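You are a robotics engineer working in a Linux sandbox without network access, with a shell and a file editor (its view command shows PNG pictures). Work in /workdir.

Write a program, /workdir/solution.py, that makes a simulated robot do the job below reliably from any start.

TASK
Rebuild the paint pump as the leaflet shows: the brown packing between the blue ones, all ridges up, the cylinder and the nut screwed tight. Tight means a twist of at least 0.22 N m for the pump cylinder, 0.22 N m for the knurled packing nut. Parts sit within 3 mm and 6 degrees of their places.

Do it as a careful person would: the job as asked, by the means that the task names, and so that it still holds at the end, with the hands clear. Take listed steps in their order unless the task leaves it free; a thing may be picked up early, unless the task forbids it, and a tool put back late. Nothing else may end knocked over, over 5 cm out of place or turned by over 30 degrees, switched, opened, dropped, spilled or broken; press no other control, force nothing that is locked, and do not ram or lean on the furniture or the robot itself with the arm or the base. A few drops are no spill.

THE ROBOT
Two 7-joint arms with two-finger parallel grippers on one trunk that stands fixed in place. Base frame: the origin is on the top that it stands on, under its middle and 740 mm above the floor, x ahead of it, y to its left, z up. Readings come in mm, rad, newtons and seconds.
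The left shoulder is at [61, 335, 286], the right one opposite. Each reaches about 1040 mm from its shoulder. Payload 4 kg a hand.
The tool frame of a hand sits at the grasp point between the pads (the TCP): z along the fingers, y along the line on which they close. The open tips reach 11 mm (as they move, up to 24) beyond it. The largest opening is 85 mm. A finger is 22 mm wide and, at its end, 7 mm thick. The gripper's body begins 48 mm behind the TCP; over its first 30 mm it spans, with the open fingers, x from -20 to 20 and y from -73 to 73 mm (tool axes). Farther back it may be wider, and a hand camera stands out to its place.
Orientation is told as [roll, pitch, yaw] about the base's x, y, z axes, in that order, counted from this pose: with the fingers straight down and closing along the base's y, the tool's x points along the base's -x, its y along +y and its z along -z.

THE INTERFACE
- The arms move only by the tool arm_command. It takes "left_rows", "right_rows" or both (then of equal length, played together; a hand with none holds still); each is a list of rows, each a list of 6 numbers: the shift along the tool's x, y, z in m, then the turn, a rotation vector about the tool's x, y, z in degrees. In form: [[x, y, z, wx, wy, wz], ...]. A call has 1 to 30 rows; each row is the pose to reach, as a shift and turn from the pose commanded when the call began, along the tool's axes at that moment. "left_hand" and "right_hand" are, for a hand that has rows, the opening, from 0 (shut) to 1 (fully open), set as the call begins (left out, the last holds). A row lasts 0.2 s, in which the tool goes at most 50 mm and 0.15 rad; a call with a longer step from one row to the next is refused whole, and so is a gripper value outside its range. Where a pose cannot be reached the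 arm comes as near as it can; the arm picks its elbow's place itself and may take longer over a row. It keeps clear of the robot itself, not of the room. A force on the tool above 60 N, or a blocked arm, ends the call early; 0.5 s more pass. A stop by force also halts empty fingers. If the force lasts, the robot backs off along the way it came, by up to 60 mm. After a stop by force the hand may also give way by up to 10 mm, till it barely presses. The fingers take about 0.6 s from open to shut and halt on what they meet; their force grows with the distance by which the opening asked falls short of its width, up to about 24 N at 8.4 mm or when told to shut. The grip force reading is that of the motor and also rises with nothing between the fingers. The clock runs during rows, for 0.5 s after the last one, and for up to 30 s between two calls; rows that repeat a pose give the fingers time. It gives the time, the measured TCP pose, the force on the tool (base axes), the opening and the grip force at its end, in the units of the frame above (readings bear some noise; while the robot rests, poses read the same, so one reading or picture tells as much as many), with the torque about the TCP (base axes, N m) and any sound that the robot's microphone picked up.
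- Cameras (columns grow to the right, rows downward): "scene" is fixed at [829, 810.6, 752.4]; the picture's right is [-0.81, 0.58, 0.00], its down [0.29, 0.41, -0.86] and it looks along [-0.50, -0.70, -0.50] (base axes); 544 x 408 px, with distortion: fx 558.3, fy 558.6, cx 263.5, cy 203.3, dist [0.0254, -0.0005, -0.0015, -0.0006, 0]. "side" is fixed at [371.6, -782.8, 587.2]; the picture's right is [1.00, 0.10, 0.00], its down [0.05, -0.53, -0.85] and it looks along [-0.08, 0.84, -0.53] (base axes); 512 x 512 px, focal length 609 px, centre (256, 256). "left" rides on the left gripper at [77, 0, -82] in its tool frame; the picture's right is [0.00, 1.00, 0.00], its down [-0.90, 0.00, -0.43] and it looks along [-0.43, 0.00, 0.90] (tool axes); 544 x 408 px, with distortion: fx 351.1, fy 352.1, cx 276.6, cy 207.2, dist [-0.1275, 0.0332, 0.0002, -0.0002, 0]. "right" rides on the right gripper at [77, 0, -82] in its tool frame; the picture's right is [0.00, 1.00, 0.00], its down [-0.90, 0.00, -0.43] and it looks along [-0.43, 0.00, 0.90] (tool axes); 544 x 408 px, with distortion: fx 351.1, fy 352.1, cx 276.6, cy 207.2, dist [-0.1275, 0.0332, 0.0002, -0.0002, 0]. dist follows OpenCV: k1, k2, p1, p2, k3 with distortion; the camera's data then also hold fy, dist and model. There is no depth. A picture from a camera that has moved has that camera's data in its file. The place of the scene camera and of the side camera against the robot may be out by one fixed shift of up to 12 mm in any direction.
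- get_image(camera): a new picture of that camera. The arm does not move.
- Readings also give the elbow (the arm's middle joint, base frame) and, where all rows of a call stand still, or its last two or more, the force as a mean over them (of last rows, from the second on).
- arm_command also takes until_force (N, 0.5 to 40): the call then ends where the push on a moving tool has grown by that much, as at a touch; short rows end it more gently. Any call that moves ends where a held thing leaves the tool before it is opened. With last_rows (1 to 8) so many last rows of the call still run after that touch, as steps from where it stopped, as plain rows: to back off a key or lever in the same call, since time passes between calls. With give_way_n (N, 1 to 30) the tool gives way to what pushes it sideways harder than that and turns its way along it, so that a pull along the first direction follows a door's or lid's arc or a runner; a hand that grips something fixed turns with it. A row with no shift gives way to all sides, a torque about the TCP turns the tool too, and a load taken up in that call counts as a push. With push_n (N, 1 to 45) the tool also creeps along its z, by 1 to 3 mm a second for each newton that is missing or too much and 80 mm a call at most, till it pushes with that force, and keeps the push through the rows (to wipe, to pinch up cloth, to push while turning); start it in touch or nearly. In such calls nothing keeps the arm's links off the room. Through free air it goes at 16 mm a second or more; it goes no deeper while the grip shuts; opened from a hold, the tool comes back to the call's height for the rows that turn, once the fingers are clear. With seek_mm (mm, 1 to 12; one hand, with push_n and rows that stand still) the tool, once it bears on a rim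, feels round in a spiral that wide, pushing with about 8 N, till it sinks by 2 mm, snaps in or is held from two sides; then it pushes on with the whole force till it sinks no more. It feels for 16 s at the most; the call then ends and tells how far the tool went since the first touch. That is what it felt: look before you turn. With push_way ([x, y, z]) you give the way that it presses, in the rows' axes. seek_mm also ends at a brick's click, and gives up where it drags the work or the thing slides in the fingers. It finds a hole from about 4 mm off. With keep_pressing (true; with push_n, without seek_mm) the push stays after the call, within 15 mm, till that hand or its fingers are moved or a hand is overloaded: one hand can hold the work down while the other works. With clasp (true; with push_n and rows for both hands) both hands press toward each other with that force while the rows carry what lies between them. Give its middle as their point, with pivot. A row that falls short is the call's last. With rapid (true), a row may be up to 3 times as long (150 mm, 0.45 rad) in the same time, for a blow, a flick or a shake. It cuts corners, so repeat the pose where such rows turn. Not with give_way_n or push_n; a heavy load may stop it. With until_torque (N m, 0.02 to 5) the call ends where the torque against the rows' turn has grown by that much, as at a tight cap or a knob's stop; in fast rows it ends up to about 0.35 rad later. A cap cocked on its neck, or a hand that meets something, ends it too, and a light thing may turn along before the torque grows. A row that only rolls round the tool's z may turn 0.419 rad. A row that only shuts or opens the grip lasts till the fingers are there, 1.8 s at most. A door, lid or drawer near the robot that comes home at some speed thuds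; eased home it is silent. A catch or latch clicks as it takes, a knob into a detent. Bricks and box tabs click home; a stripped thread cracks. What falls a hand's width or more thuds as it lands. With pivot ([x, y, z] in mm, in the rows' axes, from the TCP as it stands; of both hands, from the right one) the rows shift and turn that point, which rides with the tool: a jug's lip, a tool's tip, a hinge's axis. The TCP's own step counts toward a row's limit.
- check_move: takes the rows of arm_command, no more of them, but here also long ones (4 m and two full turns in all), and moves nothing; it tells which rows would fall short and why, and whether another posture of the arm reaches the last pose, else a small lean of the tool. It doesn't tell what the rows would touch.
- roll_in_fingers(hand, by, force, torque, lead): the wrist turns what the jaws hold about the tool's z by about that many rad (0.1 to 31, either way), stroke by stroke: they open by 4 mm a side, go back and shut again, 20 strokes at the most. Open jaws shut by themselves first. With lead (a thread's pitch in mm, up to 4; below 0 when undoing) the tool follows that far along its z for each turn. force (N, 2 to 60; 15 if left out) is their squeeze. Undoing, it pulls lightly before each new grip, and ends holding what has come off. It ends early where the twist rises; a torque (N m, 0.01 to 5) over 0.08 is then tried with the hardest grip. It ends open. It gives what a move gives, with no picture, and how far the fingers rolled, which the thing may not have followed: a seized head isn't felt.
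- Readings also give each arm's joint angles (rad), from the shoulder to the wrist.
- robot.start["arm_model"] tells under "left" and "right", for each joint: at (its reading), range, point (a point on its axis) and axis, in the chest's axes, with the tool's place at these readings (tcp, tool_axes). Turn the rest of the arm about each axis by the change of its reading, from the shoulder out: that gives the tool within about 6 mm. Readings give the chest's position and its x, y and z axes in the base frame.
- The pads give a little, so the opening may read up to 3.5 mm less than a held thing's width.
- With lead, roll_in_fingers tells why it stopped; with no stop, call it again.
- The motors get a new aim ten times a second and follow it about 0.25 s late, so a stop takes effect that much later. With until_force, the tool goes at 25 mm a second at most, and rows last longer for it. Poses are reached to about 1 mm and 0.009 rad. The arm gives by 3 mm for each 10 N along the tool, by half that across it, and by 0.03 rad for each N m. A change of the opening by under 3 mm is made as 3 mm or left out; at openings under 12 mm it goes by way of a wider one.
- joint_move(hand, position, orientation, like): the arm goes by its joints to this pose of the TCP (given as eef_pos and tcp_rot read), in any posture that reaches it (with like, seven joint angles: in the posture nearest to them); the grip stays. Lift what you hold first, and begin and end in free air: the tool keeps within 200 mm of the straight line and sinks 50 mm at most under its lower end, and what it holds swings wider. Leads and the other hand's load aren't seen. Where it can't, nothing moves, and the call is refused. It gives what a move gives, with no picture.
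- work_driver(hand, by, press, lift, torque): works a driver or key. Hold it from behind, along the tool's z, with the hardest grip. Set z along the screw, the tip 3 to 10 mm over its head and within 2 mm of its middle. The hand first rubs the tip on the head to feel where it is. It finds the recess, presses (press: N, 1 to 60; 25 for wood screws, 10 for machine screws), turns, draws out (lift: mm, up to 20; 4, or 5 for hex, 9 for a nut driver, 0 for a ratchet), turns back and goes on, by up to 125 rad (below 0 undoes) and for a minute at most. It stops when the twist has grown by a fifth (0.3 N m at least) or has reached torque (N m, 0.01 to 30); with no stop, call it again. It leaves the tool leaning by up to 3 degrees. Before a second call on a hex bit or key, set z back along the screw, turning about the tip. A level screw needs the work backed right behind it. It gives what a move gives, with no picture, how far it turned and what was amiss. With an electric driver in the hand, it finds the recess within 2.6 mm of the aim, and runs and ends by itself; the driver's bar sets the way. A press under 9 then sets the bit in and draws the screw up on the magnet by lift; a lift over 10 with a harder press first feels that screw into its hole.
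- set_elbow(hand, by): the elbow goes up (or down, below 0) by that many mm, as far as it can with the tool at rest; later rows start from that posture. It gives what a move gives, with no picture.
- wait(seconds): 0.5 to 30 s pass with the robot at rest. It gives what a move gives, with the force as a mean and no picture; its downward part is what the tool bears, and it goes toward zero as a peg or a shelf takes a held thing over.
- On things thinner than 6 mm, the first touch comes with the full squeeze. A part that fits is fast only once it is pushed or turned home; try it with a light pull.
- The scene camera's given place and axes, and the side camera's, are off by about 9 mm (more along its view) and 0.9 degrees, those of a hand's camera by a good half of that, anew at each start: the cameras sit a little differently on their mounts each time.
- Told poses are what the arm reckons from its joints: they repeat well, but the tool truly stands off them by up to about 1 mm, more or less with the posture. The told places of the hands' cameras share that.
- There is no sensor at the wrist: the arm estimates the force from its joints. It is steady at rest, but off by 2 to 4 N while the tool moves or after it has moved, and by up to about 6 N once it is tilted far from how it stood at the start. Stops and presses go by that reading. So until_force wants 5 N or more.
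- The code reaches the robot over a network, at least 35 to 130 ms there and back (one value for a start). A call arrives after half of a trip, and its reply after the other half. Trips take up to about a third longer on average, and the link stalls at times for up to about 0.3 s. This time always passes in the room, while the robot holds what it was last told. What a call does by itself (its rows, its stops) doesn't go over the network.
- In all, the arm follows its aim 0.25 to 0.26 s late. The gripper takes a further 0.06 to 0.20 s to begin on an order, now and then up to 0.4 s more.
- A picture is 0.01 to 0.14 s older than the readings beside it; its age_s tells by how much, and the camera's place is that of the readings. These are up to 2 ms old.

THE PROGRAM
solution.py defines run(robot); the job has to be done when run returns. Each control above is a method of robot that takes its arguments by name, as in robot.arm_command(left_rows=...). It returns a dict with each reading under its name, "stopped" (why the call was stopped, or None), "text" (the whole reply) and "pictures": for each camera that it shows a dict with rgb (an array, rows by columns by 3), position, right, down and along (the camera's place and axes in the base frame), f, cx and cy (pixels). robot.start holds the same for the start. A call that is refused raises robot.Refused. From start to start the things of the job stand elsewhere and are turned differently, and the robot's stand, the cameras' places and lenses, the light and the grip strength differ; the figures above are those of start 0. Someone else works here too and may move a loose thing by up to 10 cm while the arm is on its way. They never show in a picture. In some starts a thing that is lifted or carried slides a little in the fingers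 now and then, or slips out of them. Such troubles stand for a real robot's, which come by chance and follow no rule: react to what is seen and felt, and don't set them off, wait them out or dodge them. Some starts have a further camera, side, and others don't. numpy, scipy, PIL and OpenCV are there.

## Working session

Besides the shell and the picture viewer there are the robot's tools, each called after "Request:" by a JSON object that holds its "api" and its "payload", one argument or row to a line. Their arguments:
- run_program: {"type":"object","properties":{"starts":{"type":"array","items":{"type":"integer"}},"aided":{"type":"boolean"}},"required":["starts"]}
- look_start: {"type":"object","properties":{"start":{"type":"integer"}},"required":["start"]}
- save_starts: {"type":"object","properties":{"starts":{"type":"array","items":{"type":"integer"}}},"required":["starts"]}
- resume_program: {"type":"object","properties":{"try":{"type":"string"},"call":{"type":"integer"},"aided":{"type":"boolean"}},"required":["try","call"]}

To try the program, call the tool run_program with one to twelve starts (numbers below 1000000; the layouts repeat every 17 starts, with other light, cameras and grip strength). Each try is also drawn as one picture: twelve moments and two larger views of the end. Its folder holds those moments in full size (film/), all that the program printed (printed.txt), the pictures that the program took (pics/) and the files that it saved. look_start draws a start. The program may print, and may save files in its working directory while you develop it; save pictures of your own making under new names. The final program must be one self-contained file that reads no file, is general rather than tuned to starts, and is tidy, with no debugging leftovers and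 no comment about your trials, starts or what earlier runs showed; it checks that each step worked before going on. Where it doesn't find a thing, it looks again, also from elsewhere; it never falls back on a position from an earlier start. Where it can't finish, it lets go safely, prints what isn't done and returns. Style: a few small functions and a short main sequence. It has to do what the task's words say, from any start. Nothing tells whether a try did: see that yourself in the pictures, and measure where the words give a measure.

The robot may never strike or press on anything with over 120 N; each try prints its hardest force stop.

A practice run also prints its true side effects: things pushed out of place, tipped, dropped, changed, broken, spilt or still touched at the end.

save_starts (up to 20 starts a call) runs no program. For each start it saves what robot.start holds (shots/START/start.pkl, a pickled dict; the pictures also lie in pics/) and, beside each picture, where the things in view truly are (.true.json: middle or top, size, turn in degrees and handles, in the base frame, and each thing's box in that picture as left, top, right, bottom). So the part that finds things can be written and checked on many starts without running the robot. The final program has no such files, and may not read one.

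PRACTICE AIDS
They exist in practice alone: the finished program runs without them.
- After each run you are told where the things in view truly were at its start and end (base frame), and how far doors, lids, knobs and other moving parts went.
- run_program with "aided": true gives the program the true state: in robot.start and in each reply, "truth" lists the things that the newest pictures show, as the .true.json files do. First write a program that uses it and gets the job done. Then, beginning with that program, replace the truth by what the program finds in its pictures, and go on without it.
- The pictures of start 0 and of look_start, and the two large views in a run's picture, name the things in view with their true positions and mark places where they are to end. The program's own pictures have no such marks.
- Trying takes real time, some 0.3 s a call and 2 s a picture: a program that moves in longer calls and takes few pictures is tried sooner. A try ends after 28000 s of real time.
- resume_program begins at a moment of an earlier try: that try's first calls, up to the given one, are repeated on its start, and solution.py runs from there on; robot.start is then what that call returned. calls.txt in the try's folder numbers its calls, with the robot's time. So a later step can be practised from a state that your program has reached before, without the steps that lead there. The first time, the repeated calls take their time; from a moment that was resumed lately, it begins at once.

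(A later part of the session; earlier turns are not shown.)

```bash
cd /workdir && cat dev/src/d_plan.py dev/src/e_parts.py dev/src/f_cell.py
```

```text
# ---------------------------------------------------------------- keeping clear

Load = namedtuple("Load", "foot up low high radius width")  # a held thing and a rod that holds it, in the tool's frame
Stance = namedtuple("Stance", "cost tcp axes joints")
NO_LOAD = Load(*np.zeros((4, 3)), 0.0, 0.0)
NO_STANCE = Stance(np.inf, None, None, None)
SIDES = circle(24)


def ranked(stances):
    return sorted((stance for stance in stances if stance.cost < np.inf), key=lambda stance: stance.cost)


class Space:
    """Where an arm may go: clear of things and of its mate, the other arm (both given as spheres),
    and of the wall and its shelf behind the vise."""

    def __init__(self, hand, things, mate, vise, back, width, load):
        self.hand, self.spheres = hand, np.vstack([things, mate])
        self.berth = np.vstack([mate + [0, 0, 0, 14], beads(at(mate[0], 0), mate[0, :3], 57)])  # which the robot insists on
        self.vise, self.back, self.width, self.load = vise, back, width, load

    def wall_gap(self, points, radius):
        room = 490 - (points - self.vise) @ self.back
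        return np.minimum(room, 0.53 * room + 0.85 * (634 - points[:, 2])) - radius

    def arm_gaps(self, elbow, wrist):
        shoulder = SHOULDER[self.hand]
        return np.c_[rod_gap(shoulder + 0.4 * (elbow - shoulder), elbow, 58, self.spheres),
                     rod_gap(elbow, wrist, 56, self.spheres), self.wall_gap(elbow, 60)]

    def hand_gaps(self, tcp, axes):
        wrist, flange = tcp - HAND * axes[..., 2], tcp - 170 * axes[..., 2]
        _, _, low, high, radius, _ = self.load
        wall = [self.wall_gap(wrist, 55), self.wall_gap(tcp - 50 * axes[..., 2], 75), self.wall_gap(tcp + axes @ CAMERA, 30)]
        return np.c_[rod_gap(wrist, flange, 50, self.spheres), hand_gap(tcp, axes, self.width, self.spheres),
                     rod_gap(tcp + axes @ low, tcp + axes @ high, radius, self.spheres), np.min(wall, axis=0),
                     15 + 3 * hand_gap(tcp, axes, 72, self.berth)]

    def stance(self, poses, now):
        """The easiest posture for the first of some poses, from which the others can be reached."""
        def crowding(gaps):
            return np.where(gaps < 3, np.inf, (np.maximum(30 - gaps, 0) / 10) ** 2).sum(axis=-1)

        tcp, axes = (np.array(column) for column in zip(*poses))
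        spans = length(tcp - HAND * axes[..., 2] - SHOULDER[self.hand])
        if spans.min() < 258 or spans.max() > 722:
            return NO_STANCE
        gaps = self.hand_gaps(tcp, axes)
        gaps[-1, 2] = max(gaps[-1, 2], 20)  # a load may touch things where it lies
        cost = crowding(gaps.min(axis=0)) + (max(spans.max() - 690, 0) / 20) ** 2
        if cost == np.inf:
            return NO_STANCE
        first, last = postures(self.hand, *poses[0]), postures(self.hand, *poses[-1])
        gaps = [self.arm_gaps(*skeleton(self.hand, joints[:, 0])[:2]) for joints in (first, last)]
        cost = cost + crowding(np.minimum(*gaps)) + SWIVELS ** 2
        nearest = np.abs(wrap(first[:, :, None] - last[:, None])).sum(axis=3).argmin(axis=2)
        last = first + wrap(np.take_along_axis(last, nearest[..., None], 1) - first)
        bent = np.maximum(np.abs(first), np.abs(last))
        strain = np.where(bent > JOINT_LIMITS - 0.05, np.inf, 3 * np.maximum(bent - JOINT_EASE, 0) ** 2)
        cost = cost[:, None] + strain.sum(axis=2) + 0.25 * np.abs(first - now).sum(axis=2)
        cost[(first * now < 0)[..., [3, 5]].any(axis=2) | (np.abs(first - now)[..., [2, 4]] > 3).any(axis=2)] = np.inf
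        cost[np.abs((first * SENSE[self.hand])[..., [0, 2]].sum(axis=2)) > 3] = np.inf  # wound round its own back
        if self.wall_gap(SHOULDER[self.hand][None] + UPPER_ARM * UP, 60) < 20:  # no headroom to swing the elbow over
            cost[first[..., 1] * now[1] < 0] = np.inf
        best = np.unravel_index(cost.argmin(), cost.shape)
        return Stance(cost[best], *poses[0], first[best])

    def gaps(self, joints):
        """How far each piece of the arm stays from things on its way, and the hand from the boards."""
        elbow, wrist, tcp, axes = skeleton(self.hand, joints)
        height = np.minimum(tcp[:, 2] - 70, (tcp + axes @ self.load.low)[:, 2] - self.load.radius - 35)
        return np.c_[self.hand_gaps(tcp, axes), self.arm_gaps(elbow, wrist), height]

    def free(self, start, end):
        """Whether the way by the joints from one posture to another is clear; its ends may be close to things."""
        share = np.linspace(0, 1, int(np.abs(end - start).max() / 0.05) + 3)[:, None]
        way = start + share * (end - start)
        _, _, tcp, axes = skeleton(self.hand, way)
        stray = length(np.cross(tcp - tcp[0], unit(tcp[-1] - tcp[0] + 1e-6)))
        tilts = np.arccos(-axes[:, 2, 2].clip(-1, 1))
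        if stray.max() > 170 or tcp[:, 2].min() < tcp[[0, -1], 2].min() - 35 or tilts.max() > max(0.5, *tilts[[0, -1]]) + 0.15:
            return False
        gaps = self.gaps(way)
        return (gaps > (1 - share) * np.minimum(gaps[0], 25) + share * np.minimum(gaps[-1], 25) - 7).all()

    def routes(self, start, goal):
        """Clear ways from one posture to another, as lists of postures; the shortest come first."""
        if self.free(start, goal):
            yield [goal]
        n = 2500
        share = np.clip(CHANCE.uniform(-0.3, 1.3, (n, 1)), 0, 1)
        stops = start + share * (goal - start) + CHANCE.normal(0, 1, (n, 7)) * CHANCE.uniform(0.05, 0.5, (n, 1))
        stops[:, 6] += CHANCE.normal(0, 0.5, n)
        stops = stops[(np.abs(stops) < JOINT_LIMITS - 0.1).all(axis=1) & (np.abs(stops[:, [3, 5]]) > 0.45).all(axis=1)]
        stops = stops[skeleton(self.hand, stops)[3][:, 2, 2] < -np.cos(0.45)]
        gaps = self.gaps(np.vstack([start, goal, stops]))
        nodes = np.vstack([start, goal, stops[(gaps[2:] > np.minimum(gaps[:2].min(axis=0) + 15, 25)).all(axis=1)]])
        change = np.abs(nodes[:, None] - nodes)
        costs = (0.5 + change.max(axis=2) + 0.3 * change.sum(axis=2)) * (1 - np.eye(len(nodes)))
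        ways, spent, offers = {0: []}, np.zeros(len(nodes)), np.full_like(costs, np.inf)
        offers[0, 2:] = costs[0, 2:] + 2 * costs[2:, 1]
        for _ in range(600):
            a, b = np.unravel_index(offers.argmin(), offers.shape)
            if offers[a, b] == np.inf:
                return
            offers[a, b] = np.inf
            if not self.free(nodes[a], nodes[b]):
                continue
            if b == 1:
                yield ways[a] + [goal]
            else:
                ways[b], spent[b] = ways[a] + [nodes[b]], spent[a] + costs[a, b]
                offers[b] = spent[b] + costs[b] + 2 * costs[:, 1]
                offers[:, list(ways)] = np.inf


# ---------------------------------------------------------------- the parts

def ring(inner, height, edges=(2, 1, 3)):
    return Shape([(inner, 0), (13.87, 0), (13.87, height), (inner, height)], edges)


HOUSING = Shape([(6.25, 10), (25.7, 10), (25.7, 37.3), (18, 38), (17.9, 54.2), (14.7, 53.3), (14.6, 38.5), (6.25, 38.5)],
                [4, 2, 5, 7])
CAGE = Shape([(9.15, 0), (13.85, 0), (13.85, 23), (9.15, 23), (0, 22.9), (0, 20), (9.15, 20)], [2, 1, 3], [(13.85, 1, 22)])
BARREL = Shape([(20, 0), (24.6, 0), (24.6, 15), (19.5, 20.5), (19.6, 84), (17.9, 86), (17.9, 104), (15.3, 104),
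                (14.5, 103), (14.5, 80), (11, 78), (11, 20), (20, 20)], [6, 2, 3, 4])
PISTON = Shape([(0, 0), (10, 0), (10, 16), (6.8, 16), (6.8, 119.7), (5, 122), (0, 122)], [5, 2, 4])
CAP = Shape([(20, 0), (25, 0), (25, 18), (15, 19), (15, 26), (8.2, 26), (8.2, 16), (20, 16)], [2, 1, 4, 5])
SEAT_HOLE = ring(5.3, 5.7, [3])
STEEL, BLACK, COBALT, GOLD = (0.06, 0.12), None, (-0.35, -0.42), (0.27, 1.0)  # log of red/green and of green/blue


class Part(namedtuple("Part", "name shape width grip tint clear laid rim past let_go home")):
    """width: between the fingers; grip: the fingertips' height over its foot; clear: the least score of its
    outline in the pump. The rest are heights of its foot: where it is laid out, first meets the pump,
    is past all that could catch it, is let go, and belongs."""

    opening = property(lambda self: self.width + 13)
    slack = property(lambda self: self.shape.height - self.grip)  # how far it can slide before it falls


SEAT = Part("valve seat", ring(5.3, 5.7, (2, 1)), 27.5, 2.5, STEEL, 0.55, 19, 54, 53.6, 50, 38)
BALL = Part("valve ball", MirrorBall(8), 16, 4.5, STEEL, 0.7, 18, 54, 53, 51, 41)
GUIDE = Part("ball guide", CAGE, 27.5, 14, (0.5, 0.9), 0.6, 9, 57, 48, 44, 44)
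SEAL = Part("black seal", Torus(23.6, 4), 47, 0, BLACK, 0.55, 19, 67, 43, 39, 38)
CYLINDER = Part("pump cylinder", BARREL, 39, 68, STEEL, 0.62, 0, 67, 52.5, 47, 42)
ROD = Part("piston rod", PISTON, 13.6, 95, STEEL, 0.3, 9, 146, 77, 72, 72)
GREEN = Part("green gland", ring(7.4, 4), 27.5, -2, (-0.5, 0.58), 0, 19, 194, 185, 153, 124.5)
BLUE = Part("lower blue packing", ring(7.4, 3.6), 27.5, -2, COBALT, 0, 19, 194, 185, 153, 129)
BROWN = Part("brown packing", ring(7.4, 3.6), 27.5, -2, (0.44, 0.52), 0, 19, 194, 185, 153, 133.5)
TOP_BLUE = Part("upper blue packing", ring(7.4, 3.6), 27.5, -2, COBALT, 0, 19, 194, 185, 153, 138)
BRASS = Part("brass gland", ring(7.4, 7), 27.5, -1, GOLD, 0.4, 19, 194, 185, 153, 142.5)
NUT = Part("packing nut", CAP, 50, 7, GOLD, 0.55, 0, 194, 147, 140, 137)
PARTS = [SEAT, BALL, GUIDE, SEAL, CYLINDER, ROD, GREEN, BLUE, BROWN, TOP_BLUE, BRASS, NUT]

# The pegs and sockets of the two boards.
BOARDS = [{SEAT: (70, 0), BALL: (0, 0), GUIDE: (-70, 0), SEAL: (45, 68), ROD: (-45, 70)},
          {GREEN: (65, 0), BLUE: (-65, 70), BROWN: (0, 0), TOP_BLUE: (0, 70), BRASS: (65, 70)}]
BOARD_TOP = 9


# ---------------------------------------------------------------- the robot at its bench

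class Arm:
    def __init__(self, cell, hand):
        self.cell, self.hand = cell, hand
        self.aim = self.tcp, self.axes  # the pose last commanded
        self.mount = np.zeros(6)  # the error of the camera's mount
        self.pump = None  # the pump's axis as this arm's own camera and joints tell it
        self.load = NO_LOAD

    def reading(self, name):
        return np.array(self.cell.state[f"{self.hand}_{name}"], float)

    tcp = property(lambda self: self.reading("eef_pos"))
    joints = property(lambda self: self.reading("joint angles"))
    width = property(lambda self: float(self.reading("gripper_width")))
    axes = property(lambda self: Rotation.from_euler("xyz", self.reading("tcp_rot")).as_matrix() @ DOWN)
    other = property(lambda self: self.cell.arms["left" if self.hand == "right" else "right"])

    def call(self, control, **arguments):
        reply = self.cell.state = getattr(self.cell.robot, control)(**arguments)
        if self.width < self.load.width - 5:
            self.cell.state = self.cell.robot.wait(seconds=0.6)
            self.load = self.load._replace(width=self.width)
            if self.width < 2.5:
                self.load, self.aim = NO_LOAD, (self.tcp, self.axes)
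                raise Lost(f"the part slipped out of the {self.hand} hand")
        return reply

    def space(self, width=None, load=None, without=(), alone=False):
        mate = arm_beads(self.other.hand, self.other.joints)[:1 if alone else None]
        return Space(self.hand, self.cell.obstacles(without), mate, self.cell.vise, self.cell.back, width or self.width, load or self.load)

    def stances(self, space, way, leans=(0.0,), sides=SIDES):
        """The stances for the poses that way gives for the hand's axes, the easiest first."""
        return ranked(space.stance(way(hand_axes(side, lean)), self.joints) for lean in leans for side in sides)

    def travel(self, stances):
        """Go by the joints, round all that is in the way, to the first stance that can be reached."""
        for stance in stances[:4]:
            for _ in range(3):
                start = self.joints
                for route in islice(self.space().routes(start, stance.joints), 4):
                    if all(self.swing(q, *skeleton(self.hand, q)[2:]) for q in route[:-1]) and \
                            self.swing(stance.joints, stance.tcp, stance.axes):
                        return stance
                    if length(self.joints - start) > 0.05:
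                        break
                if length(self.joints - start) <= 0.05:
                    break
        raise NoWay(f"the {self.hand} arm finds no clear way")

    def swing(self, joints, tcp, axes):
        try:
            self.call("joint_move", hand=self.hand, position=tcp.tolist(), like=joints.tolist(),
                      orientation=Rotation.from_matrix(axes @ DOWN).as_euler("xyz").tolist())
        except self.cell.robot.Refused:
            return False
        there = length(self.tcp - tcp) < 4
        self.aim = (tcp, axes) if there else (self.tcp, self.axes)
        return there

    def through(self, poses, opening=None, **options):
        """Play poses, one to a row; tells whether the call ran to its end."""
        tcp, axes = self.aim
        options[f"{self.hand}_rows"] = [
            [*(p - tcp) @ axes / 1000, *Rotation.from_matrix(axes.T @ a).as_rotvec(degrees=True)] for p, a in poses]
        if opening is not None:
            options[f"{self.hand}_hand"] = float(np.clip(opening / 85, 0, 1))
        reply = self.call("arm_command", **options)
        there = not reply["stopped"] and length(self.tcp - poses[-1][0]) < 2.5
        self.aim = poses[-1] if there else (self.tcp, self.axes)
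        if not there and "out of reach" in reply["text"]:
            raise NoWay(f"the {self.hand} arm falls short")
        return not reply["stopped"]

    def move(self, tcp, axes=None, step=30.0, hold=1, **options):
        """Go in a straight line, step mm a row, and rest for hold rows."""
        here, now = self.aim
        turn = np.zeros(3) if axes is None else Rotation.from_matrix(axes @ now.T).as_rotvec()
        n = min(int(max(length(tcp - here) / step, length(turn) / 0.13)) + 1, 30 - hold)
        shares = np.minimum(np.arange(1, n + hold + 1) / n, 1)
        return self.through([(here + s * (tcp - here), turned(s * turn) @ now) for s in shares], **options)

    def settle(self, tcp, within=0.6, **options):
        """Move, and correct what is left in plan."""
        if not self.move(tcp, **options):
            return False
        for _ in range(4):
            if apart(self.tcp, tcp) < within:
                break
            self.move(self.aim[0] + 0.7 * (tcp - self.tcp))
        return True

    def grip(self, opening, rows=3):
        self.through([self.aim] * rows, opening)

    def withdraw(self, opening):
        """Open the fingers and draw them back."""
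        self.load = NO_LOAD
        with suppress(NoWay):
            self.grip(opening)
            self.move(self.aim[0] - 85 * self.aim[1][:, 2], step=20)

    def look(self):
        """A picture from the hand, with the fingers masked out."""
        view = View(self.cell.robot.get_image(camera=self.hand)["pictures"][self.hand])
        view.tcp, view.tool_axes = self.tcp, view.told[1] @ CAMERA_AXES.T
        view.told = view.tcp + view.tool_axes @ CAMERA, view.told[1]
        view.remount(self.mount)
        half, tip = self.width / 2, tip_reach(self.width)
        for side, (x, inner, outer, low, high) in product((-1, 1), (
                (11, half, half + 7, tip - 38, tip), (7, half + 5, half + 18, tip - 38, tip - 8), (20, half + 1, 75, -60, tip - 38))):
            corners = np.array(list(product((-x, x), (side * inner, side * outer), (low, high))))
            pixels = view.project(view.tcp + corners @ view.tool_axes.T)
            cv2.fillConvexPoly(view.free, cv2.convexHull(np.round(pixels).astype(np.int32)), 0)
        view.free = cv2.erode(view.free, np.ones((5, 5), np.uint8))
        return view

    def viewpoints(self, point, distance, leans=(0.0, -0.22, -CAMERA_TILT), sides=SIDES, off=(0, 0)):
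        """Stances with the camera at a distance from a point, which shows off its middle by off."""
        sight = CAMERA + distance * unit(CAMERA_AXES @ [*off, 1])
        return self.stances(self.space(), lambda axes: [(point - axes @ sight, axes)], leans, sides)

    def park(self):
        """Stand out of the other arm's way to the work that is left."""
        def nearness(joints):
            points = np.vstack(skeleton(self.hand, joints[None])[:3])
            return sum((max(room - min(apart(*pair) for pair in product(points, places)), 0) / 40) ** 2 for places, room in (
                ([self.cell.vise, *(lie.foot for lie in self.cell.loose.values())], 320), ([SHOULDER[self.other.hand]], 700)))

        if nearness(self.joints) > 1:
            space, stances = self.space(), []
            for radius, side in product((280, 380, 480), np.linspace(-1.8, 1.8, 13)):
                tcp = at(SHOULDER[self.hand] + radius * toward(side), 320)
                stances += self.stances(space, lambda axes: [(tcp, axes)], sides=side + np.array([-1.3, 0, 1.3]))[:1]
            better = [s for s in stances if nearness(s.joints) < 0.7 * nearness(self.joints) - 0.5]
            with suppress(NoWay):
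                self.travel(ranked(s._replace(cost=s.cost + nearness(s.joints)) for s in better))


class Cell:
    """The robot, and what it knows of the bench."""

    def __init__(self, robot):
        self.robot, self.state = robot, robot.start
        self.arms = {hand: Arm(self, hand) for hand in SHOULDER}
        self.vise, self.back = np.zeros(3), np.zeros(3)  # the housing's place, and the way to the wall
        self.leaflet = np.zeros((0, 4))
        self.laid = {}  # the feet of the parts as they were laid out
        self.loose = {}  # how the parts lie that are still to fit
        self.missed = np.zeros(3)  # the line on which the fingers last closed in vain
        self.top = HOUSING.height  # of the pump so far
        self.busy = None  # the arm that worked last

    def obstacles(self, without=()):
        spheres = [TRUNK, self.leaflet]
        if HOUSING not in without:
            along = np.cross(UP, self.back)
            spheres += [beads(self.vise + 20 * UP, at(self.vise, min(self.top, 146) - 14), 26),
                        beads(at(self.vise, 40), at(self.vise, self.top - 6), 9)]
            spheres += [beads(at(self.vise + d * self.back - w * along, z), at(self.vise + d * self.back + w * along, z), r)
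                        for d, w, z, r in ((-52, 62, 2, 11), (52, 62, 2, 11), (-32, 38, 18, 17), (32, 38, 18, 17))]
        for part, lie in self.loose.items():
            if part not in without:
                radius, height = part.shape.radius, part.shape.height
                spheres.append(beads(lie.foot + (height - 0.8 * radius) * lie.up, lie.foot, radius))
        for part, foot in self.laid.items():
            if part.laid and all(apart(foot, lie.foot) > 35 for lie in self.loose.values()):
                spheres.append([*foot[:2], 6, 20])  # its empty peg
        return np.vstack(spheres)

    def free_spots(self, near):
        """Places on the bare bench between the things of the job, the roomiest and nearest first."""
        places = np.array([at(p, 0) for p in (self.vise, *SHOULDER.values(), *self.laid.values())])
        spots = CHANCE.dirichlet(np.full(len(places), 0.1), 1500) @ places
        boards = [[*foot[:2], 0, 55] for part, foot in self.laid.items() if part.laid]
        room = rod_gap(spots + 20 * UP, spots + 100 * UP, 0, np.vstack([self.obstacles(), boards]))
        merit, chosen = np.minimum(room, 70) - 0.05 * length(spots - near), []
        while len(chosen) < 6:
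            chosen.append(spots[merit.argmax()])
            merit -= 50 * (length(spots - chosen[-1]) < 50)
        return chosen
```

```bash
cd /workdir && cat dev/src/g_survey.py dev/src/h_job.py
```

```text
# ---------------------------------------------------------------- finding things

def is_teal(colours):
    red, green, blue = np.moveaxis(colours, -1, 0)
    return (green > 1.3 * red) & (blue > 1.1 * red) & (green > blue)


def vise_guess(view):
    """The place of the largest teal patch in a picture."""
    count, _, stats, middles = cv2.connectedComponentsWithStats(is_teal(view.blurred).astype(np.uint8))
    return at(view.on_level(middles[1 + stats[1:, cv2.CC_STAT_AREA].argmax()], 12), 0) if count > 1 else None


def plate_bearing(view, vise):
    """The bearing of the short sides of the vise's plate, which stands square to the bench."""
    def share(side, margin):
        steps = np.linspace(-1, 1, 21)[:, None]
        deep, long = (57 + margin) * toward(side), (70 + margin) * toward(side + np.pi / 2)
        rim = np.vstack([steps * deep + long, steps * deep - long, steps * long + deep, steps * long - deep])
        return is_teal(view.colours(at(vise, 8) + rim)).mean()

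    return max(circle(360)[:180], key=lambda side: sum(share(side, -m) - share(side, m) for m in (2, 4, 7)))


def calibrate(arm):
    """Look at the empty housing from several sides to learn how the camera sits and where the pump is."""
    def stances(side, distance, turn, off):
        return arm.viewpoints(at(foot, 45), distance, (0.0, 0.15), [side + turn], off)

    tour = ((300, 0, (0, 0)), (260, -0.9, (0.4, -0.3)), (185, -0.9, (-0.3, -0.1)),
            (260, 0.9, (-0.4, -0.3)), (185, 0.9, (0.35, -0.1)), (180, 0, (0, 0)))
    foot, views, edges = arm.cell.vise, [], []
    side = min(SIDES, key=lambda side: sum(min([s.cost for s in stances(side, *stop)] + [20]) for stop in tour))
    for stop in tour:
        with suppress(NoWay):
            arm.travel(stances(side, *stop))
            view = arm.look()
            fix = locate(view, HOUSING, foot, 15 if views else 35, rise=16 if len(views) < 2 else 4)
            if fix.score > 0.5:
                views.append(view)
                edges.append(view.edges_near(HOUSING, fix.foot, fix.axes, 2))
                arm.mount, foot, misfit = solve_mount(views, edges, arm.mount, foot)
            note('cal', fix.foot, round(fix.score, 2), arm.mount[:3], np.degrees(arm.mount[3:]), foot, views and round(misfit, 3))
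    if len(views) < 4 or misfit > 1.2:
        raise Trouble(f"the {arm.hand} camera can't make out the housing")
    arm.mount, arm.pump, _ = solve_mount(views, [v.edges_near(HOUSING, foot, np.eye(3), 1.5) for v in views], arm.mount, foot)
    note('calibrated', arm.hand, arm.mount[:3], np.degrees(arm.mount[3:]), arm.pump, _)
    return views


def leaflet_edge(views, vise, facing):
    """The best fit of the leaflet's front edge, white behind dark, across a bearing: score, middle, bearing."""
    depths, offsets = np.arange(110, 320, 3.0), np.arange(-450, 451, 10.0)
    points = vise + depths[:, None, None] * toward(facing) + offsets[:, None] * toward(facing + np.pi / 2)
    votes = []
    for view in views:
        light = view.colours(points).min(axis=2)
        step = np.log(np.maximum(light[3:-1], light[4:]) / np.maximum(light[:-4], light[1:-3]))
        votes.append(np.nan_to_num(np.clip(step, 0, 0.6) - 0.2))
    score = cv2.blur(np.sum(votes, axis=0).clip(-0.2, 0.4), (43, 1))
    row, column = np.unravel_index(score.argmax(), score.shape)
    return score[row, column], points[row + 2, column], facing


def circles(view, shape, level, middle, reach, count=10):
    """The places near middle where a picture shows a circle like the top of a shape whose foot is at level."""
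    radius, height = shape.edges[0]
    steps = np.arange(-reach - radius, reach + radius, 1.2)
    points = at(middle, level + height) + steps[:, None, None] * LEFT + steps[:, None] * AHEAD
    pixels = view.project(points).astype(np.float32)
    plan = cv2.remap(view.smooth, pixels[..., 0], pixels[..., 1], cv2.INTER_LINEAR)
    slope = cv2.Sobel(plan, -1, 1, 0, scale=0.125) + 1j * cv2.Sobel(plan, -1, 0, 1, scale=0.125)
    turn = (slope ** 2).sum(axis=2) / ((np.abs(slope) ** 2).sum(axis=2) + 16) * view.shows(pixels)
    n = int(radius / 1.2) + 3
    offset = 1.2 * (np.arange(-n, n + 1) + 1j * np.arange(-n, n + 1)[:, None])
    kernel = np.exp(2j * np.angle(offset) - (np.abs(offset) - radius) ** 2)
    score = cv2.filter2D(turn.real.copy(), -1, kernel.real) + cv2.filter2D(turn.imag.copy(), -1, kernel.imag)
    peaks = np.argwhere((score == cv2.dilate(score, np.ones((9, 9)))) & (score > 0.15 * np.abs(kernel).sum()))
    return [at(points[i, j], level) for i, j in sorted(peaks, key=lambda peak: -score[tuple(peak)])[:count]]


def likeness(view, part, foot, axes=np.eye(3)):
    """How well the colour round a part's top agrees with its own, from 0 to 1. Glare pales it."""
    radius, height = part.shape.edges[0]
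    top = foot + (height - 1.5 * length(axes[2, :2])) * axes[:, 2]
    colours, inside = (np.log(view.colours(top + r * toward(circle(32)) @ axes.T)) for r in (radius - 2.5, radius - 7))
    if part.tint is BLACK:
        return float(((inside - colours).mean(axis=1) > 0.35).sum() / max((~np.isnan(colours[:, 0])).sum(), 12))
    tints, tint = -np.diff(colours[~np.isnan(colours[:, 0])]), np.array(part.tint)
    nearest = np.clip(tints @ tint / (tint @ tint), 0.25 if part.tint == GOLD else 0.6, 1.5)[:, None] * tint
    return float(np.exp(-(length(tints - nearest) / 0.2) ** 2).sum() / max(len(tints), 12))


def evidence(views, part, foot, axes=np.eye(3), reach=2):
    """How well the two best of some views bear out a part's outline and colour in a pose."""
    shape = part.shape if axes[2, 2] > 0.8 else part.shape.fallen
    scores = [view.match(shape, foot, reach, axes)[0] * (1 if part is ROD else min(0.3 + 0.9 * likeness(view, part, foot, axes), 1))
              for view in views if view.shows(view.project(foot + shape.height * axes[:, 2]))]
    return np.mean(sorted(scores + [0.3, 0])[-2:])


def sightings(views, part, level, vise, middle, reach):
    """The places near middle where the views may show a part, as rows of x, y, z and score, the best first."""
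    found = [np.zeros(4)]
    for foot in (foot for view in views for foot in circles(view, part.shape, level, middle, reach)):
        if apart(foot, vise) > 55 and all(apart(foot, other) > 2 for other in found):
            found.append(np.r_[foot, evidence(views, part, foot)])
    return np.array(sorted(found, key=lambda row: -row[3]))


def match_board(board, seen):
    """Lay a board's pattern over the sightings of its parts; gives their mean score and each part's foot."""
    best, clear = (0, {}), [part for part in board if part in seen]
    for anchor in clear:
        for x, y, _, _ in seen[anchor][:3]:
            feet = {part: [x, y, part.laid] + spin(UP, circle(720)) @ at(np.subtract(place, board[anchor]), 0)
                    for part, place in board.items()}
            score = np.mean([(seen[part][:, 3] * np.exp(-(length(feet[part][:, None] - seen[part][:, :3]) / 5) ** 2)).max(axis=1)
                             for part in clear], axis=0)
            if score.max() > best[0]:
                best = score.max(), {part: feet[part][score.argmax()] for part in board}
    return best


def glance(arm, point, distance, sides=SIDES):
    """A view of a point, in a list that is empty if the arm can't get there."""
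    with suppress(NoWay):
        arm.travel(arm.viewpoints(point, distance, sides=sides))
        return [arm.look()]
    return []


def find_vise(cell):
    """Find the housing; gives the arm that saw it, its view and the bearing of the plate."""
    for camera in ("scene", "side", "left", "right"):
        guess = vise_guess(View(cell.robot.start["pictures"][camera])) if camera in cell.robot.start["pictures"] else None
        if guess is not None:
            arm = min(cell.arms.values(), key=lambda arm: apart(SHOULDER[arm.hand], guess) + apart(arm.tcp, guess))
            cell.vise = guess
            for view in glance(arm, guess, 430):
                fix = locate(view, HOUSING, guess, 70, rise=12)
                note('vise', guess, fix.foot, fix.score)
                if fix.score > 0.55:
                    cell.vise = at(fix.foot, 0)
                    return arm, view, plate_bearing(view, fix.foot)
    raise Trouble("the vise is not to be seen")


def find_leaflet(cell, views, plate):
    """The leaflet stands between the vise and the wall; both are to be kept clear of."""
    fits = [leaflet_edge(views, cell.vise, plate + half + turn) for half in (0, np.pi) for turn in np.linspace(-0.4, 0.4, 41)]
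    score, middle, facing = max(fits, key=lambda fit: fit[0])
    note('leaflet', score, middle, np.degrees(facing), np.degrees(plate))
    if score > 0.15:
        cell.back = toward(plate) * np.sign(np.cos(facing - plate))
        half, slope = 215 * toward(facing + np.pi / 2), 0.58 * toward(facing) + UP
        cell.leaflet = np.vstack([beads(middle - half + z * slope, middle + half + z * slope, 16) + [*12 * toward(facing), 0]
                                  for z in np.arange(0, 266, 26.0)])
    return score > 0.15


def find_parts(cell, views):
    """The ball and the rod are too faint from afar; they are found by their board."""
    seen = {part: sightings(views, part, part.laid, cell.vise, cell.vise, 420) for part in PARTS if part not in (BALL, ROD)}
    fits = [match_board(board, seen) for board in BOARDS] + [(seen[p][0, 3], {p: seen[p][0, :3]}) for p in (CYLINDER, NUT)]
    note('parts', [round(f[0], 2) for f in fits], {p.name[-8:]: f.round() for _, feet in fits for p, f in feet.items()})
    for score, feet in fits:
        if score > (0.45 if len(feet) > 1 else 0.6):
            cell.laid.update(feet)
            cell.loose.update({part: Fix(foot) for part, foot in feet.items()})
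    return len(cell.loose) == len(PARTS)


def survey(cell):
    """Find the vise, the leaflet and the parts, and calibrate both hands' cameras."""
    def look_round(found):
        for turn, reach in product((0, 0.7, -0.7), (230, -230)):
            if found():
                return
            for either in (arm, arm.other) if turn and cell.back.any() else (arm,):
                if cell.back.any():
                    either.other.park()
                views.extend(glance(either, cell.vise + reach * toward(plate + np.pi / 2 + turn), 400))
        if not found():
            raise Trouble("not all things of the job are to be seen")

    arm, view, plate = find_vise(cell)
    views = [view]
    look_round(lambda: len(views) > 2 and find_leaflet(cell, views, plate))
    arm.other.park()
    views += calibrate(arm)[:4]
    cell.vise, cell.busy = arm.pump, arm
    for view in views:
        view.remount(arm.mount)
    find_leaflet(cell, views, plate)
    look_round(lambda: find_parts(cell, views))
    arm.park()
    calibrate(arm.other)
    cell.busy = arm.other


# ---------------------------------------------------------------- finding a part that has fallen or was moved

def guesses(view, part, middle, reach):
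    """Poses on the bench near middle in which a view may show a part: on either end, or on its side."""
    shape, found = part.shape, []
    for foot in circles(view, shape, 0, middle, reach):
        found.append(Fix(foot))
        if part in (NUT, CYLINDER):
            found.append(Fix(view.on_level(view.project(foot + shape.edges[0, 1] * UP), shape.height), DOWN))
    tiles = np.arange(-reach + min(reach, 50), reach, 100)
    for side, x, y in product([] if part in (BALL, SEAL) else circle(24 + 0.4 * shape.height), tiles, tiles):
        axes = spin(UP, side) @ spin(LEFT, np.pi / 2)
        centre = at(middle + [x, y, 0], shape.radius)
        if (np.abs(view.project(centre) - view.middle) < view.size / 2).all():
            shift = view.match(shape.fallen, centre - shape.height / 2 * axes[:, 2], min(reach, 55), axes)[1]
            found.append(Fix(view.on_level(view.project(centre) + shift, centre[2]) - shape.height / 2 * axes[:, 2], axes))
    return sorted(found, key=lambda fix: -evidence([view], part, fix.foot, fix.axes))


def identify(views, part, middle, reach, shunned):
    """The pose near middle, but off some places, that the views bear out best."""
    found = [Fix(middle)]
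    for view in views:
        tried = []
        for foot, axes, _ in guesses(view, part, middle, reach):
            shape, centre = part.shape if axes[2, 2] > 0 else part.shape.fallen, foot + part.shape.height / 2 * axes[:, 2]
            if len(tried) < 6 and all(apart(centre, c) > 8 or up @ axes[:, 2] < 0.8 for c, up in tried):
                ray = (view.eye - centre) / (view.eye - centre)[2]
                foot = max(foot + np.arange(0, 25, 3)[:, None] * ray, key=lambda foot: evidence(views, part, foot, axes))
                fix = refine(views, shape, foot, 3, 0.3 * (part is not BALL), axes)
                if all(apart(fix.foot, place) > 15 for place in shunned):
                    tried.append((centre, axes[:, 2]))
                    found.append(fix._replace(score=evidence(views, part, fix.foot, fix.axes, 0)))
    return max(found, key=lambda fix: fix.score)


# ---------------------------------------------------------------- picking and placing

LEANS = (0.0, -0.12, 0.12, -0.24, 0.24, 0.36, -0.36, 0.5)
STEEP_LEANS = (-1.05, -0.9, -0.75, -0.5, -0.25, 0.0, 0.25, 0.5, 0.7)  # for parts that have fallen over
FEELING = np.vstack([np.zeros((2, 3)), 1.1 * toward(circle(6)), 2.2 * toward(circle(8))])  # offsets to try


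def load_of(part, foot, up):
    radius, height = part.shape.radius, part.shape.height
    inset = min(0.6 * radius, height / 2)
    return Load(foot, up, foot + (inset - part.slack) * up, foot + (height - inset) * up, radius, part.width)


def grasp_of(part, lie, axes):
    """The load that a hand with these axes takes up: just over the low corner of leaning pads,
    and with the fingertips clear of the bench or the board."""
    slope, middle = axes[2, 0], lie.foot + part.shape.height / 2 * lie.up
    floor = np.clip(lie.foot[2] - part.shape.depth(lie.up), 0, BOARD_TOP)
    corner = max(middle[2] - 8 if lie.tilt else lie.foot[2] + part.grip, floor + 1.3)
    inset = 0.7 / max(abs(slope), 0.7 / 11)
    tips = tip_reach(part.width) * UP - np.sign(slope) * (11 - inset) * AHEAD
    return load_of(part, tips + (lie.foot - at(middle, corner + inset * abs(slope))) @ axes, lie.up @ axes)


def upright_lean(load):
    """The lean of the hand at which its load stands upright."""
    return np.arctan2(-load.up[0], -load.up[2])


def way_down(part, foot, load, axes):
    """Poses from well over a place down to where the load's foot is there."""
    grasp = foot - axes @ load.foot
    close = grasp + (part.slack + 20) * UP
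    return [(close - share * 85 * axes[:, 2], axes) for share in (1, 0.66, 0.33, 0)] + [(grasp, axes)]


def place_way(part, pump, load, axes):
    """Poses from over the pump down to where a part is let go."""
    return [(at(pump, z) - axes @ load.foot, axes) for z in (part.rim + part.slack + 25, part.let_go)]


def grasps(arm, part, lean, sides, alone=False):
    """The stances over a part from which an arm can take it, and the load that it then has."""
    lie = arm.cell.loose[part]
    load = grasp_of(part, lie, hand_axes(sides[0], lean))
    space = arm.space(part.opening, load, [part], alone)
    stances = arm.stances(space, lambda axes: way_down(part, lie.foot, grasp_of(part, lie, axes), axes), [lean], sides)
    return ranked(s._replace(cost=s.cost + 8 * (s.axes[:, 1] @ arm.cell.missed) ** 2) for s in stances), load


def plans(cell, part):
    """The arms, leans and sides with which an upright part can be both taken and fitted, the best first."""
    found = []
    for lean, arm in product(LEANS, cell.arms.values()):
        picks, load = grasps(arm, part, lean, SIDES, alone=True)
        space = arm.space(part.opening, load, [part, HOUSING], alone=True)
        places = picks and arm.stances(space, lambda axes: place_way(part, cell.vise, load, axes), [lean])
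        if places:
            cost = (30 if part is SEAT else 16) * abs(lean) + (arm is not cell.busy) + picks[0].cost + places[0].cost
            found.append((cost, arm, lean, SIDES))
    return [plan[1:] for plan in sorted(found, key=lambda plan: plan[0])]


def righting_lean(part, load, lean):
    """The lean at which to set down what was taken with lean, and how far from upright that leaves it.
    A squat part topples the rest of the way; a tall one is turned only if it then stands."""
    new = np.clip(upright_lean(load), -1.1, 0.87)
    if part.shape.height > 2 * part.shape.radius and abs(upright_lean(load) - new) > 0.05:
        new = lean
    return new, abs(wrap(upright_lean(load) - new))


def righting_plans(cell, part):
    """The arms, leans and sides with which a fallen part can be taken and turned toward upright, the best first."""
    lie, found = cell.loose[part], []
    choices = [SIDES] if lie.tilt > 3 else bearing(lie.up) + np.array([[0], [np.pi]])
    for lean, arm, sides in product(STEEP_LEANS, cell.arms.values(), choices):
        picks, load = grasps(arm, part, lean, sides, alone=True)
        if picks:
            new, left = righting_lean(part, load, lean)
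            found.append((25 * left + 3 * (lean ** 2 + new ** 2) + (arm is not cell.busy) + picks[0].cost, arm, lean, sides))
    return [plan[1:] for plan in sorted(found, key=lambda plan: plan[0])]


def spot(arm, part, reach):
    """Find a part close to where it is taken to be; gives the way down to it."""
    view, axes, lie = arm.look(), arm.aim[1], arm.cell.loose[part]
    fix = locate(view, part.shape.fallen if lie.tilt else part.shape, lie.foot, reach, axes=lie.axes)._replace(axes=lie.axes)
    note('spot', part.name, fix.foot, (fix.foot - lie.foot).round(1), round(fix.score, 2), round(likeness(view, part, fix.foot), 2))
    if fix.score < (0.35 if part is ROD else 0.45):
        raise Lost(f"the {part.name} is not where it was")
    arm.cell.loose[part] = fix
    return [tcp for tcp, _ in way_down(part, fix.foot, grasp_of(part, fix, axes), axes)]


def pick(arm, part):
    """From a stance over a part, take it and lift it."""
    arm.move(spot(arm, part, 12)[-2])
    hover, *_, close, grasp = spot(arm, part, 3)
    arm.settle(grasp, step=5, until_force=9)
    lie = arm.cell.loose[part]
    load = load_of(part, (lie.foot - arm.tcp) @ arm.axes * [1, 0, 1], lie.up @ arm.aim[1])
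    if length(arm.tcp - grasp) < 6:
        arm.grip(0, rows=4)
    if abs(arm.width + 0.5 - part.width) > 2.5:
        arm.cell.missed = arm.axes[:, 1]
        raise Lost(f"the fingers missed the {part.name}")
    arm.load = load
    del arm.cell.loose[part]
    arm.move(close, step=6, hold=0)
    arm.move(hover)


def check_hold(arm, part):
    """See whether the held part has slid. The picture leaves its distance in doubt; things mostly slide down."""
    if part is BALL:
        return
    view, (radius, height) = arm.look(), part.shape.edges[0]
    foot = view.tcp + view.tool_axes @ arm.load.foot
    fix = locate(view, part.shape, foot - (part.slack / 2 - 2) * UP, 4, rise=part.slack / 2 + 2, lean=0.02)
    top = fix.foot + height * fix.up
    slide, ray, along = top - height * UP - foot, unit(top - view.eye), np.cross(view.tool_axes[:, 1], UP)
    slide -= np.clip(slide @ along / (ray @ along), -55 / radius, 55 / radius) * ray
    note('inhand', part.name, arm.load.foot, slide @ view.tool_axes, np.degrees(fix.axes[:2, 2]).round(1), round(fix.score, 2))
    if fix.score < 0.35:
        raise NoWay(f"the {part.name} sits askew in the fingers")
    if length(slide) > 2.5:
        held = arm.load.foot + slide @ view.tool_axes * [1, 0, 1]
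        arm.load = load_of(part, held, arm.load.up)._replace(width=arm.load.width)


def place(arm, part):
    """Carry the held part to the pump and lower it, feeling for the way in."""
    def over(place, z):
        return at(place, z) - arm.aim[1] @ arm.load.foot

    def foot():
        return arm.tcp + arm.axes @ arm.load.foot

    check_hold(arm, part)
    space = arm.space(part.opening, without=[HOUSING])
    arm.travel(arm.stances(space, lambda axes: place_way(part, arm.pump, arm.load, axes), [upright_lean(arm.load)]))
    for offset in FEELING:
        if not offset.any():
            arm.move(place_way(part, arm.pump, arm.load, arm.aim[1])[0][0])
            check_hold(arm, part)
        if arm.settle(over(arm.pump + offset, part.rim + 3), step=5, until_force=9):
            arm.move(arm.aim[0] - (part.rim + 3 - part.let_go) * UP, step=2.5, until_force=6)
        if foot()[2] > part.past and part in STROKES:
            check_hold(arm, part)
        note('lowered', part.name, foot() - at(arm.pump, 0), offset)
        if foot()[2] < part.past:
            return
        arm.move(over(foot(), max(part.rim, foot()[2]) + 3), step=10, hold=0)
    arm.move(over(arm.pump, part.rim + part.slack + 25))
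    raise NoWay(f"the {part.name} does not go in")


def lay_down(arm, part):
    """Set the held part down on the bare bench, as near to upright as the hand can lean; failing that, below the hand."""
    def way(axes, spot):
        up, corners = axes @ arm.load.up, np.array([list(product(*box.T)) for box in hand_boxes(0)])
        under = (arm.load.foot - corners) @ axes[2]
        level = max(part.shape.depth(up), under[0].max() + 1.5, under[1:].max() + BOARD_TOP + 3)
        return way_down(part, at(spot - part.shape.height / 2 * up, level), arm.load, axes)

    lean, space = -np.arcsin(arm.aim[1][2, 0]), arm.space(part.opening)
    for new in (righting_lean(part, arm.load, lean)[0], lean):
        with suppress(NoWay):
            axes = arm.travel(ranked(
                s._replace(cost=s.cost + rank + CHANCE.uniform(0, 4)) for rank, spot in enumerate(arm.cell.free_spots(arm.tcp))
                for s in arm.stances(space, lambda axes: way(axes, spot), [new]))).axes
            arm.move(arm.tcp + 85 * axes[:, 2], until_force=9)
            break
    arm.move(at(arm.aim[0], way(arm.aim[1], arm.tcp)[-1][0][2]), step=4, until_force=6)


def transfer(arm, part, lean, sides):
    """Take a part to the pump, or a fallen one to a free spot. However that ends, the hand is left empty
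    and the part's last place is noted."""
    cell, fallen = arm.cell, arm.cell.loose[part].tilt
    arm.other.park()
    cell.busy = arm
    arm.grip(part.opening)
    arm.travel(grasps(arm, part, lean, sides)[0])
    try:
        pick(arm, part)
        (lay_down if fallen else place)(arm, part)
    except NoWay:
        if arm.load is not NO_LOAD:
            lay_down(arm, part)
        raise
    finally:
        cell.loose.setdefault(part, Fix(at(arm.tcp + arm.axes @ arm.load.foot, 0)))
        arm.withdraw(part.width + 9)


def seated(arm, part, level):
    """Whether a part is seen to sit in the pump at a height; in doubt it is looked at from other sides."""
    foot, sides = at(arm.pump, level), SIDES
    for _ in range(3):
        for view in glance(arm, foot + part.shape.height * UP, 190 if part.rim < 100 and part is not CYLINDER else 210, sides):
            shape = SEAT_HOLE if part is SEAT else part.shape
            note('inspect', part.name, locate(view, shape, foot, 3).foot - foot, round(view.match(shape, foot, 1)[0], 2), round(likeness(view, part, foot), 2))
            if view.match(shape, foot, 1)[0] >= part.clear and (part.tint == STEEL or likeness(view, part, foot) > 0.2):
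                return True
            sides = sides[np.cos(sides - bearing(view.tool_axes[:, 0])) < 0.7]
    return False


def fit(cell, part):
    """Bring a part into the pump. Where a plan fails the next is tried; a part that is gone is looked for."""
    level, failed, cell.missed = part.home + THREAD_TRAVEL * (part in STROKES), 0, np.zeros(3)
    for _ in range(14):
        choices = (righting_plans if cell.loose[part].tilt else plans)(cell, part)
        if not choices:
            raise Trouble(f"no hand can take the {part.name} where it lies")
        arm, lean, sides = choices[failed % len(choices)]
        try:
            transfer(arm, part, lean, sides)
        except NoWay as trouble:
            print(f"Trying another way: {trouble}.")
            failed += 1
            continue
        except Lost as trouble:
            print(f"Looking again: {trouble}.")
        if apart(cell.loose[part].foot, cell.vise) < 45:
            cell.top = max(cell.top, level + part.shape.height)
            if seated(arm, part, level):
                del cell.loose[part]
                return
        search(arm, part)
    raise Trouble(f"the {part.name} can't be brought into the pump")


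# ---------------------------------------------------------------- screwing

STROKES = {CYLINDER: 9, NUT: 7}  # to run them down their threads
STROKE, THREAD_TRAVEL, PITCH, TORQUE = 2.8, 6.3, 2, 0.28


def stroke(arm, opening):
    """Grip, turn clockwise while following the thread down, let go and turn back."""
    tcp, axes = arm.aim
    turns = [axes @ spin(UP, angle) for angle in np.linspace(0, STROKE, 8)]
    arm.through([(tcp, axes)] * 3 + [(tcp - UP, a) for a in turns + turns[-1:]], 0)
    arm.through([(tcp - UP, turns[-1])] * 2 + [(tcp, a) for a in turns[::-1]], opening)


def screw(arm, part):
    """Run a part down its thread and tighten it; tells whether the twist reached TORQUE."""
    def way(axes):
        return [(tcp + 70 * UP, axes)] + [(tcp, axes @ spin(UP, angle)) for angle in np.linspace(0, STROKE, 8)]

    tcp = at(arm.pump, part.home + part.grip + tip_reach(part.width))
    arm.grip(part.opening)
    axes = arm.travel(arm.stances(arm.space(without=[HOUSING]), way)).axes
    try:
        for strokes in (STROKES[part], 2, 2, 4):
            arm.settle(tcp, axes=axes, step=20, opening=part.opening)
            for _ in range(strokes):
                stroke(arm, part.opening)
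            arm.move(arm.aim[0], axes @ spin(UP, STROKE / 2 - 0.4))
            reply = arm.call("roll_in_fingers", hand=arm.hand, by=0.5, force=30, lead=PITCH, torque=TORQUE)
            arm.aim = arm.tcp, arm.axes
            if "rose to the torque" in reply["text"]:
                return True
        return False
    finally:
        arm.withdraw(part.opening)


def tighten(cell, part):
    for arm in (cell.busy, cell.busy.other):
        with suppress(NoWay):
            arm.other.park()
            cell.busy = arm
            if screw(arm, part) and seated(arm, part, part.home):
                return
    raise Trouble(f"the {part.name} is not both down and tight")


def run(robot):
    cell, done = Cell(robot), 0
    try:
        survey(cell)
        for done, part in enumerate(PARTS):
            fit(cell, part)
            if part in STROKES:
                tighten(cell, part)
        print("The pump is rebuilt.")
    except (Trouble, robot.Refused) as trouble:
        print(f"Stopped: {trouble}. Not done: {', '.join(part.name for part in PARTS[done:])}.")
    for arm in cell.arms.values():
        arm.park()
```

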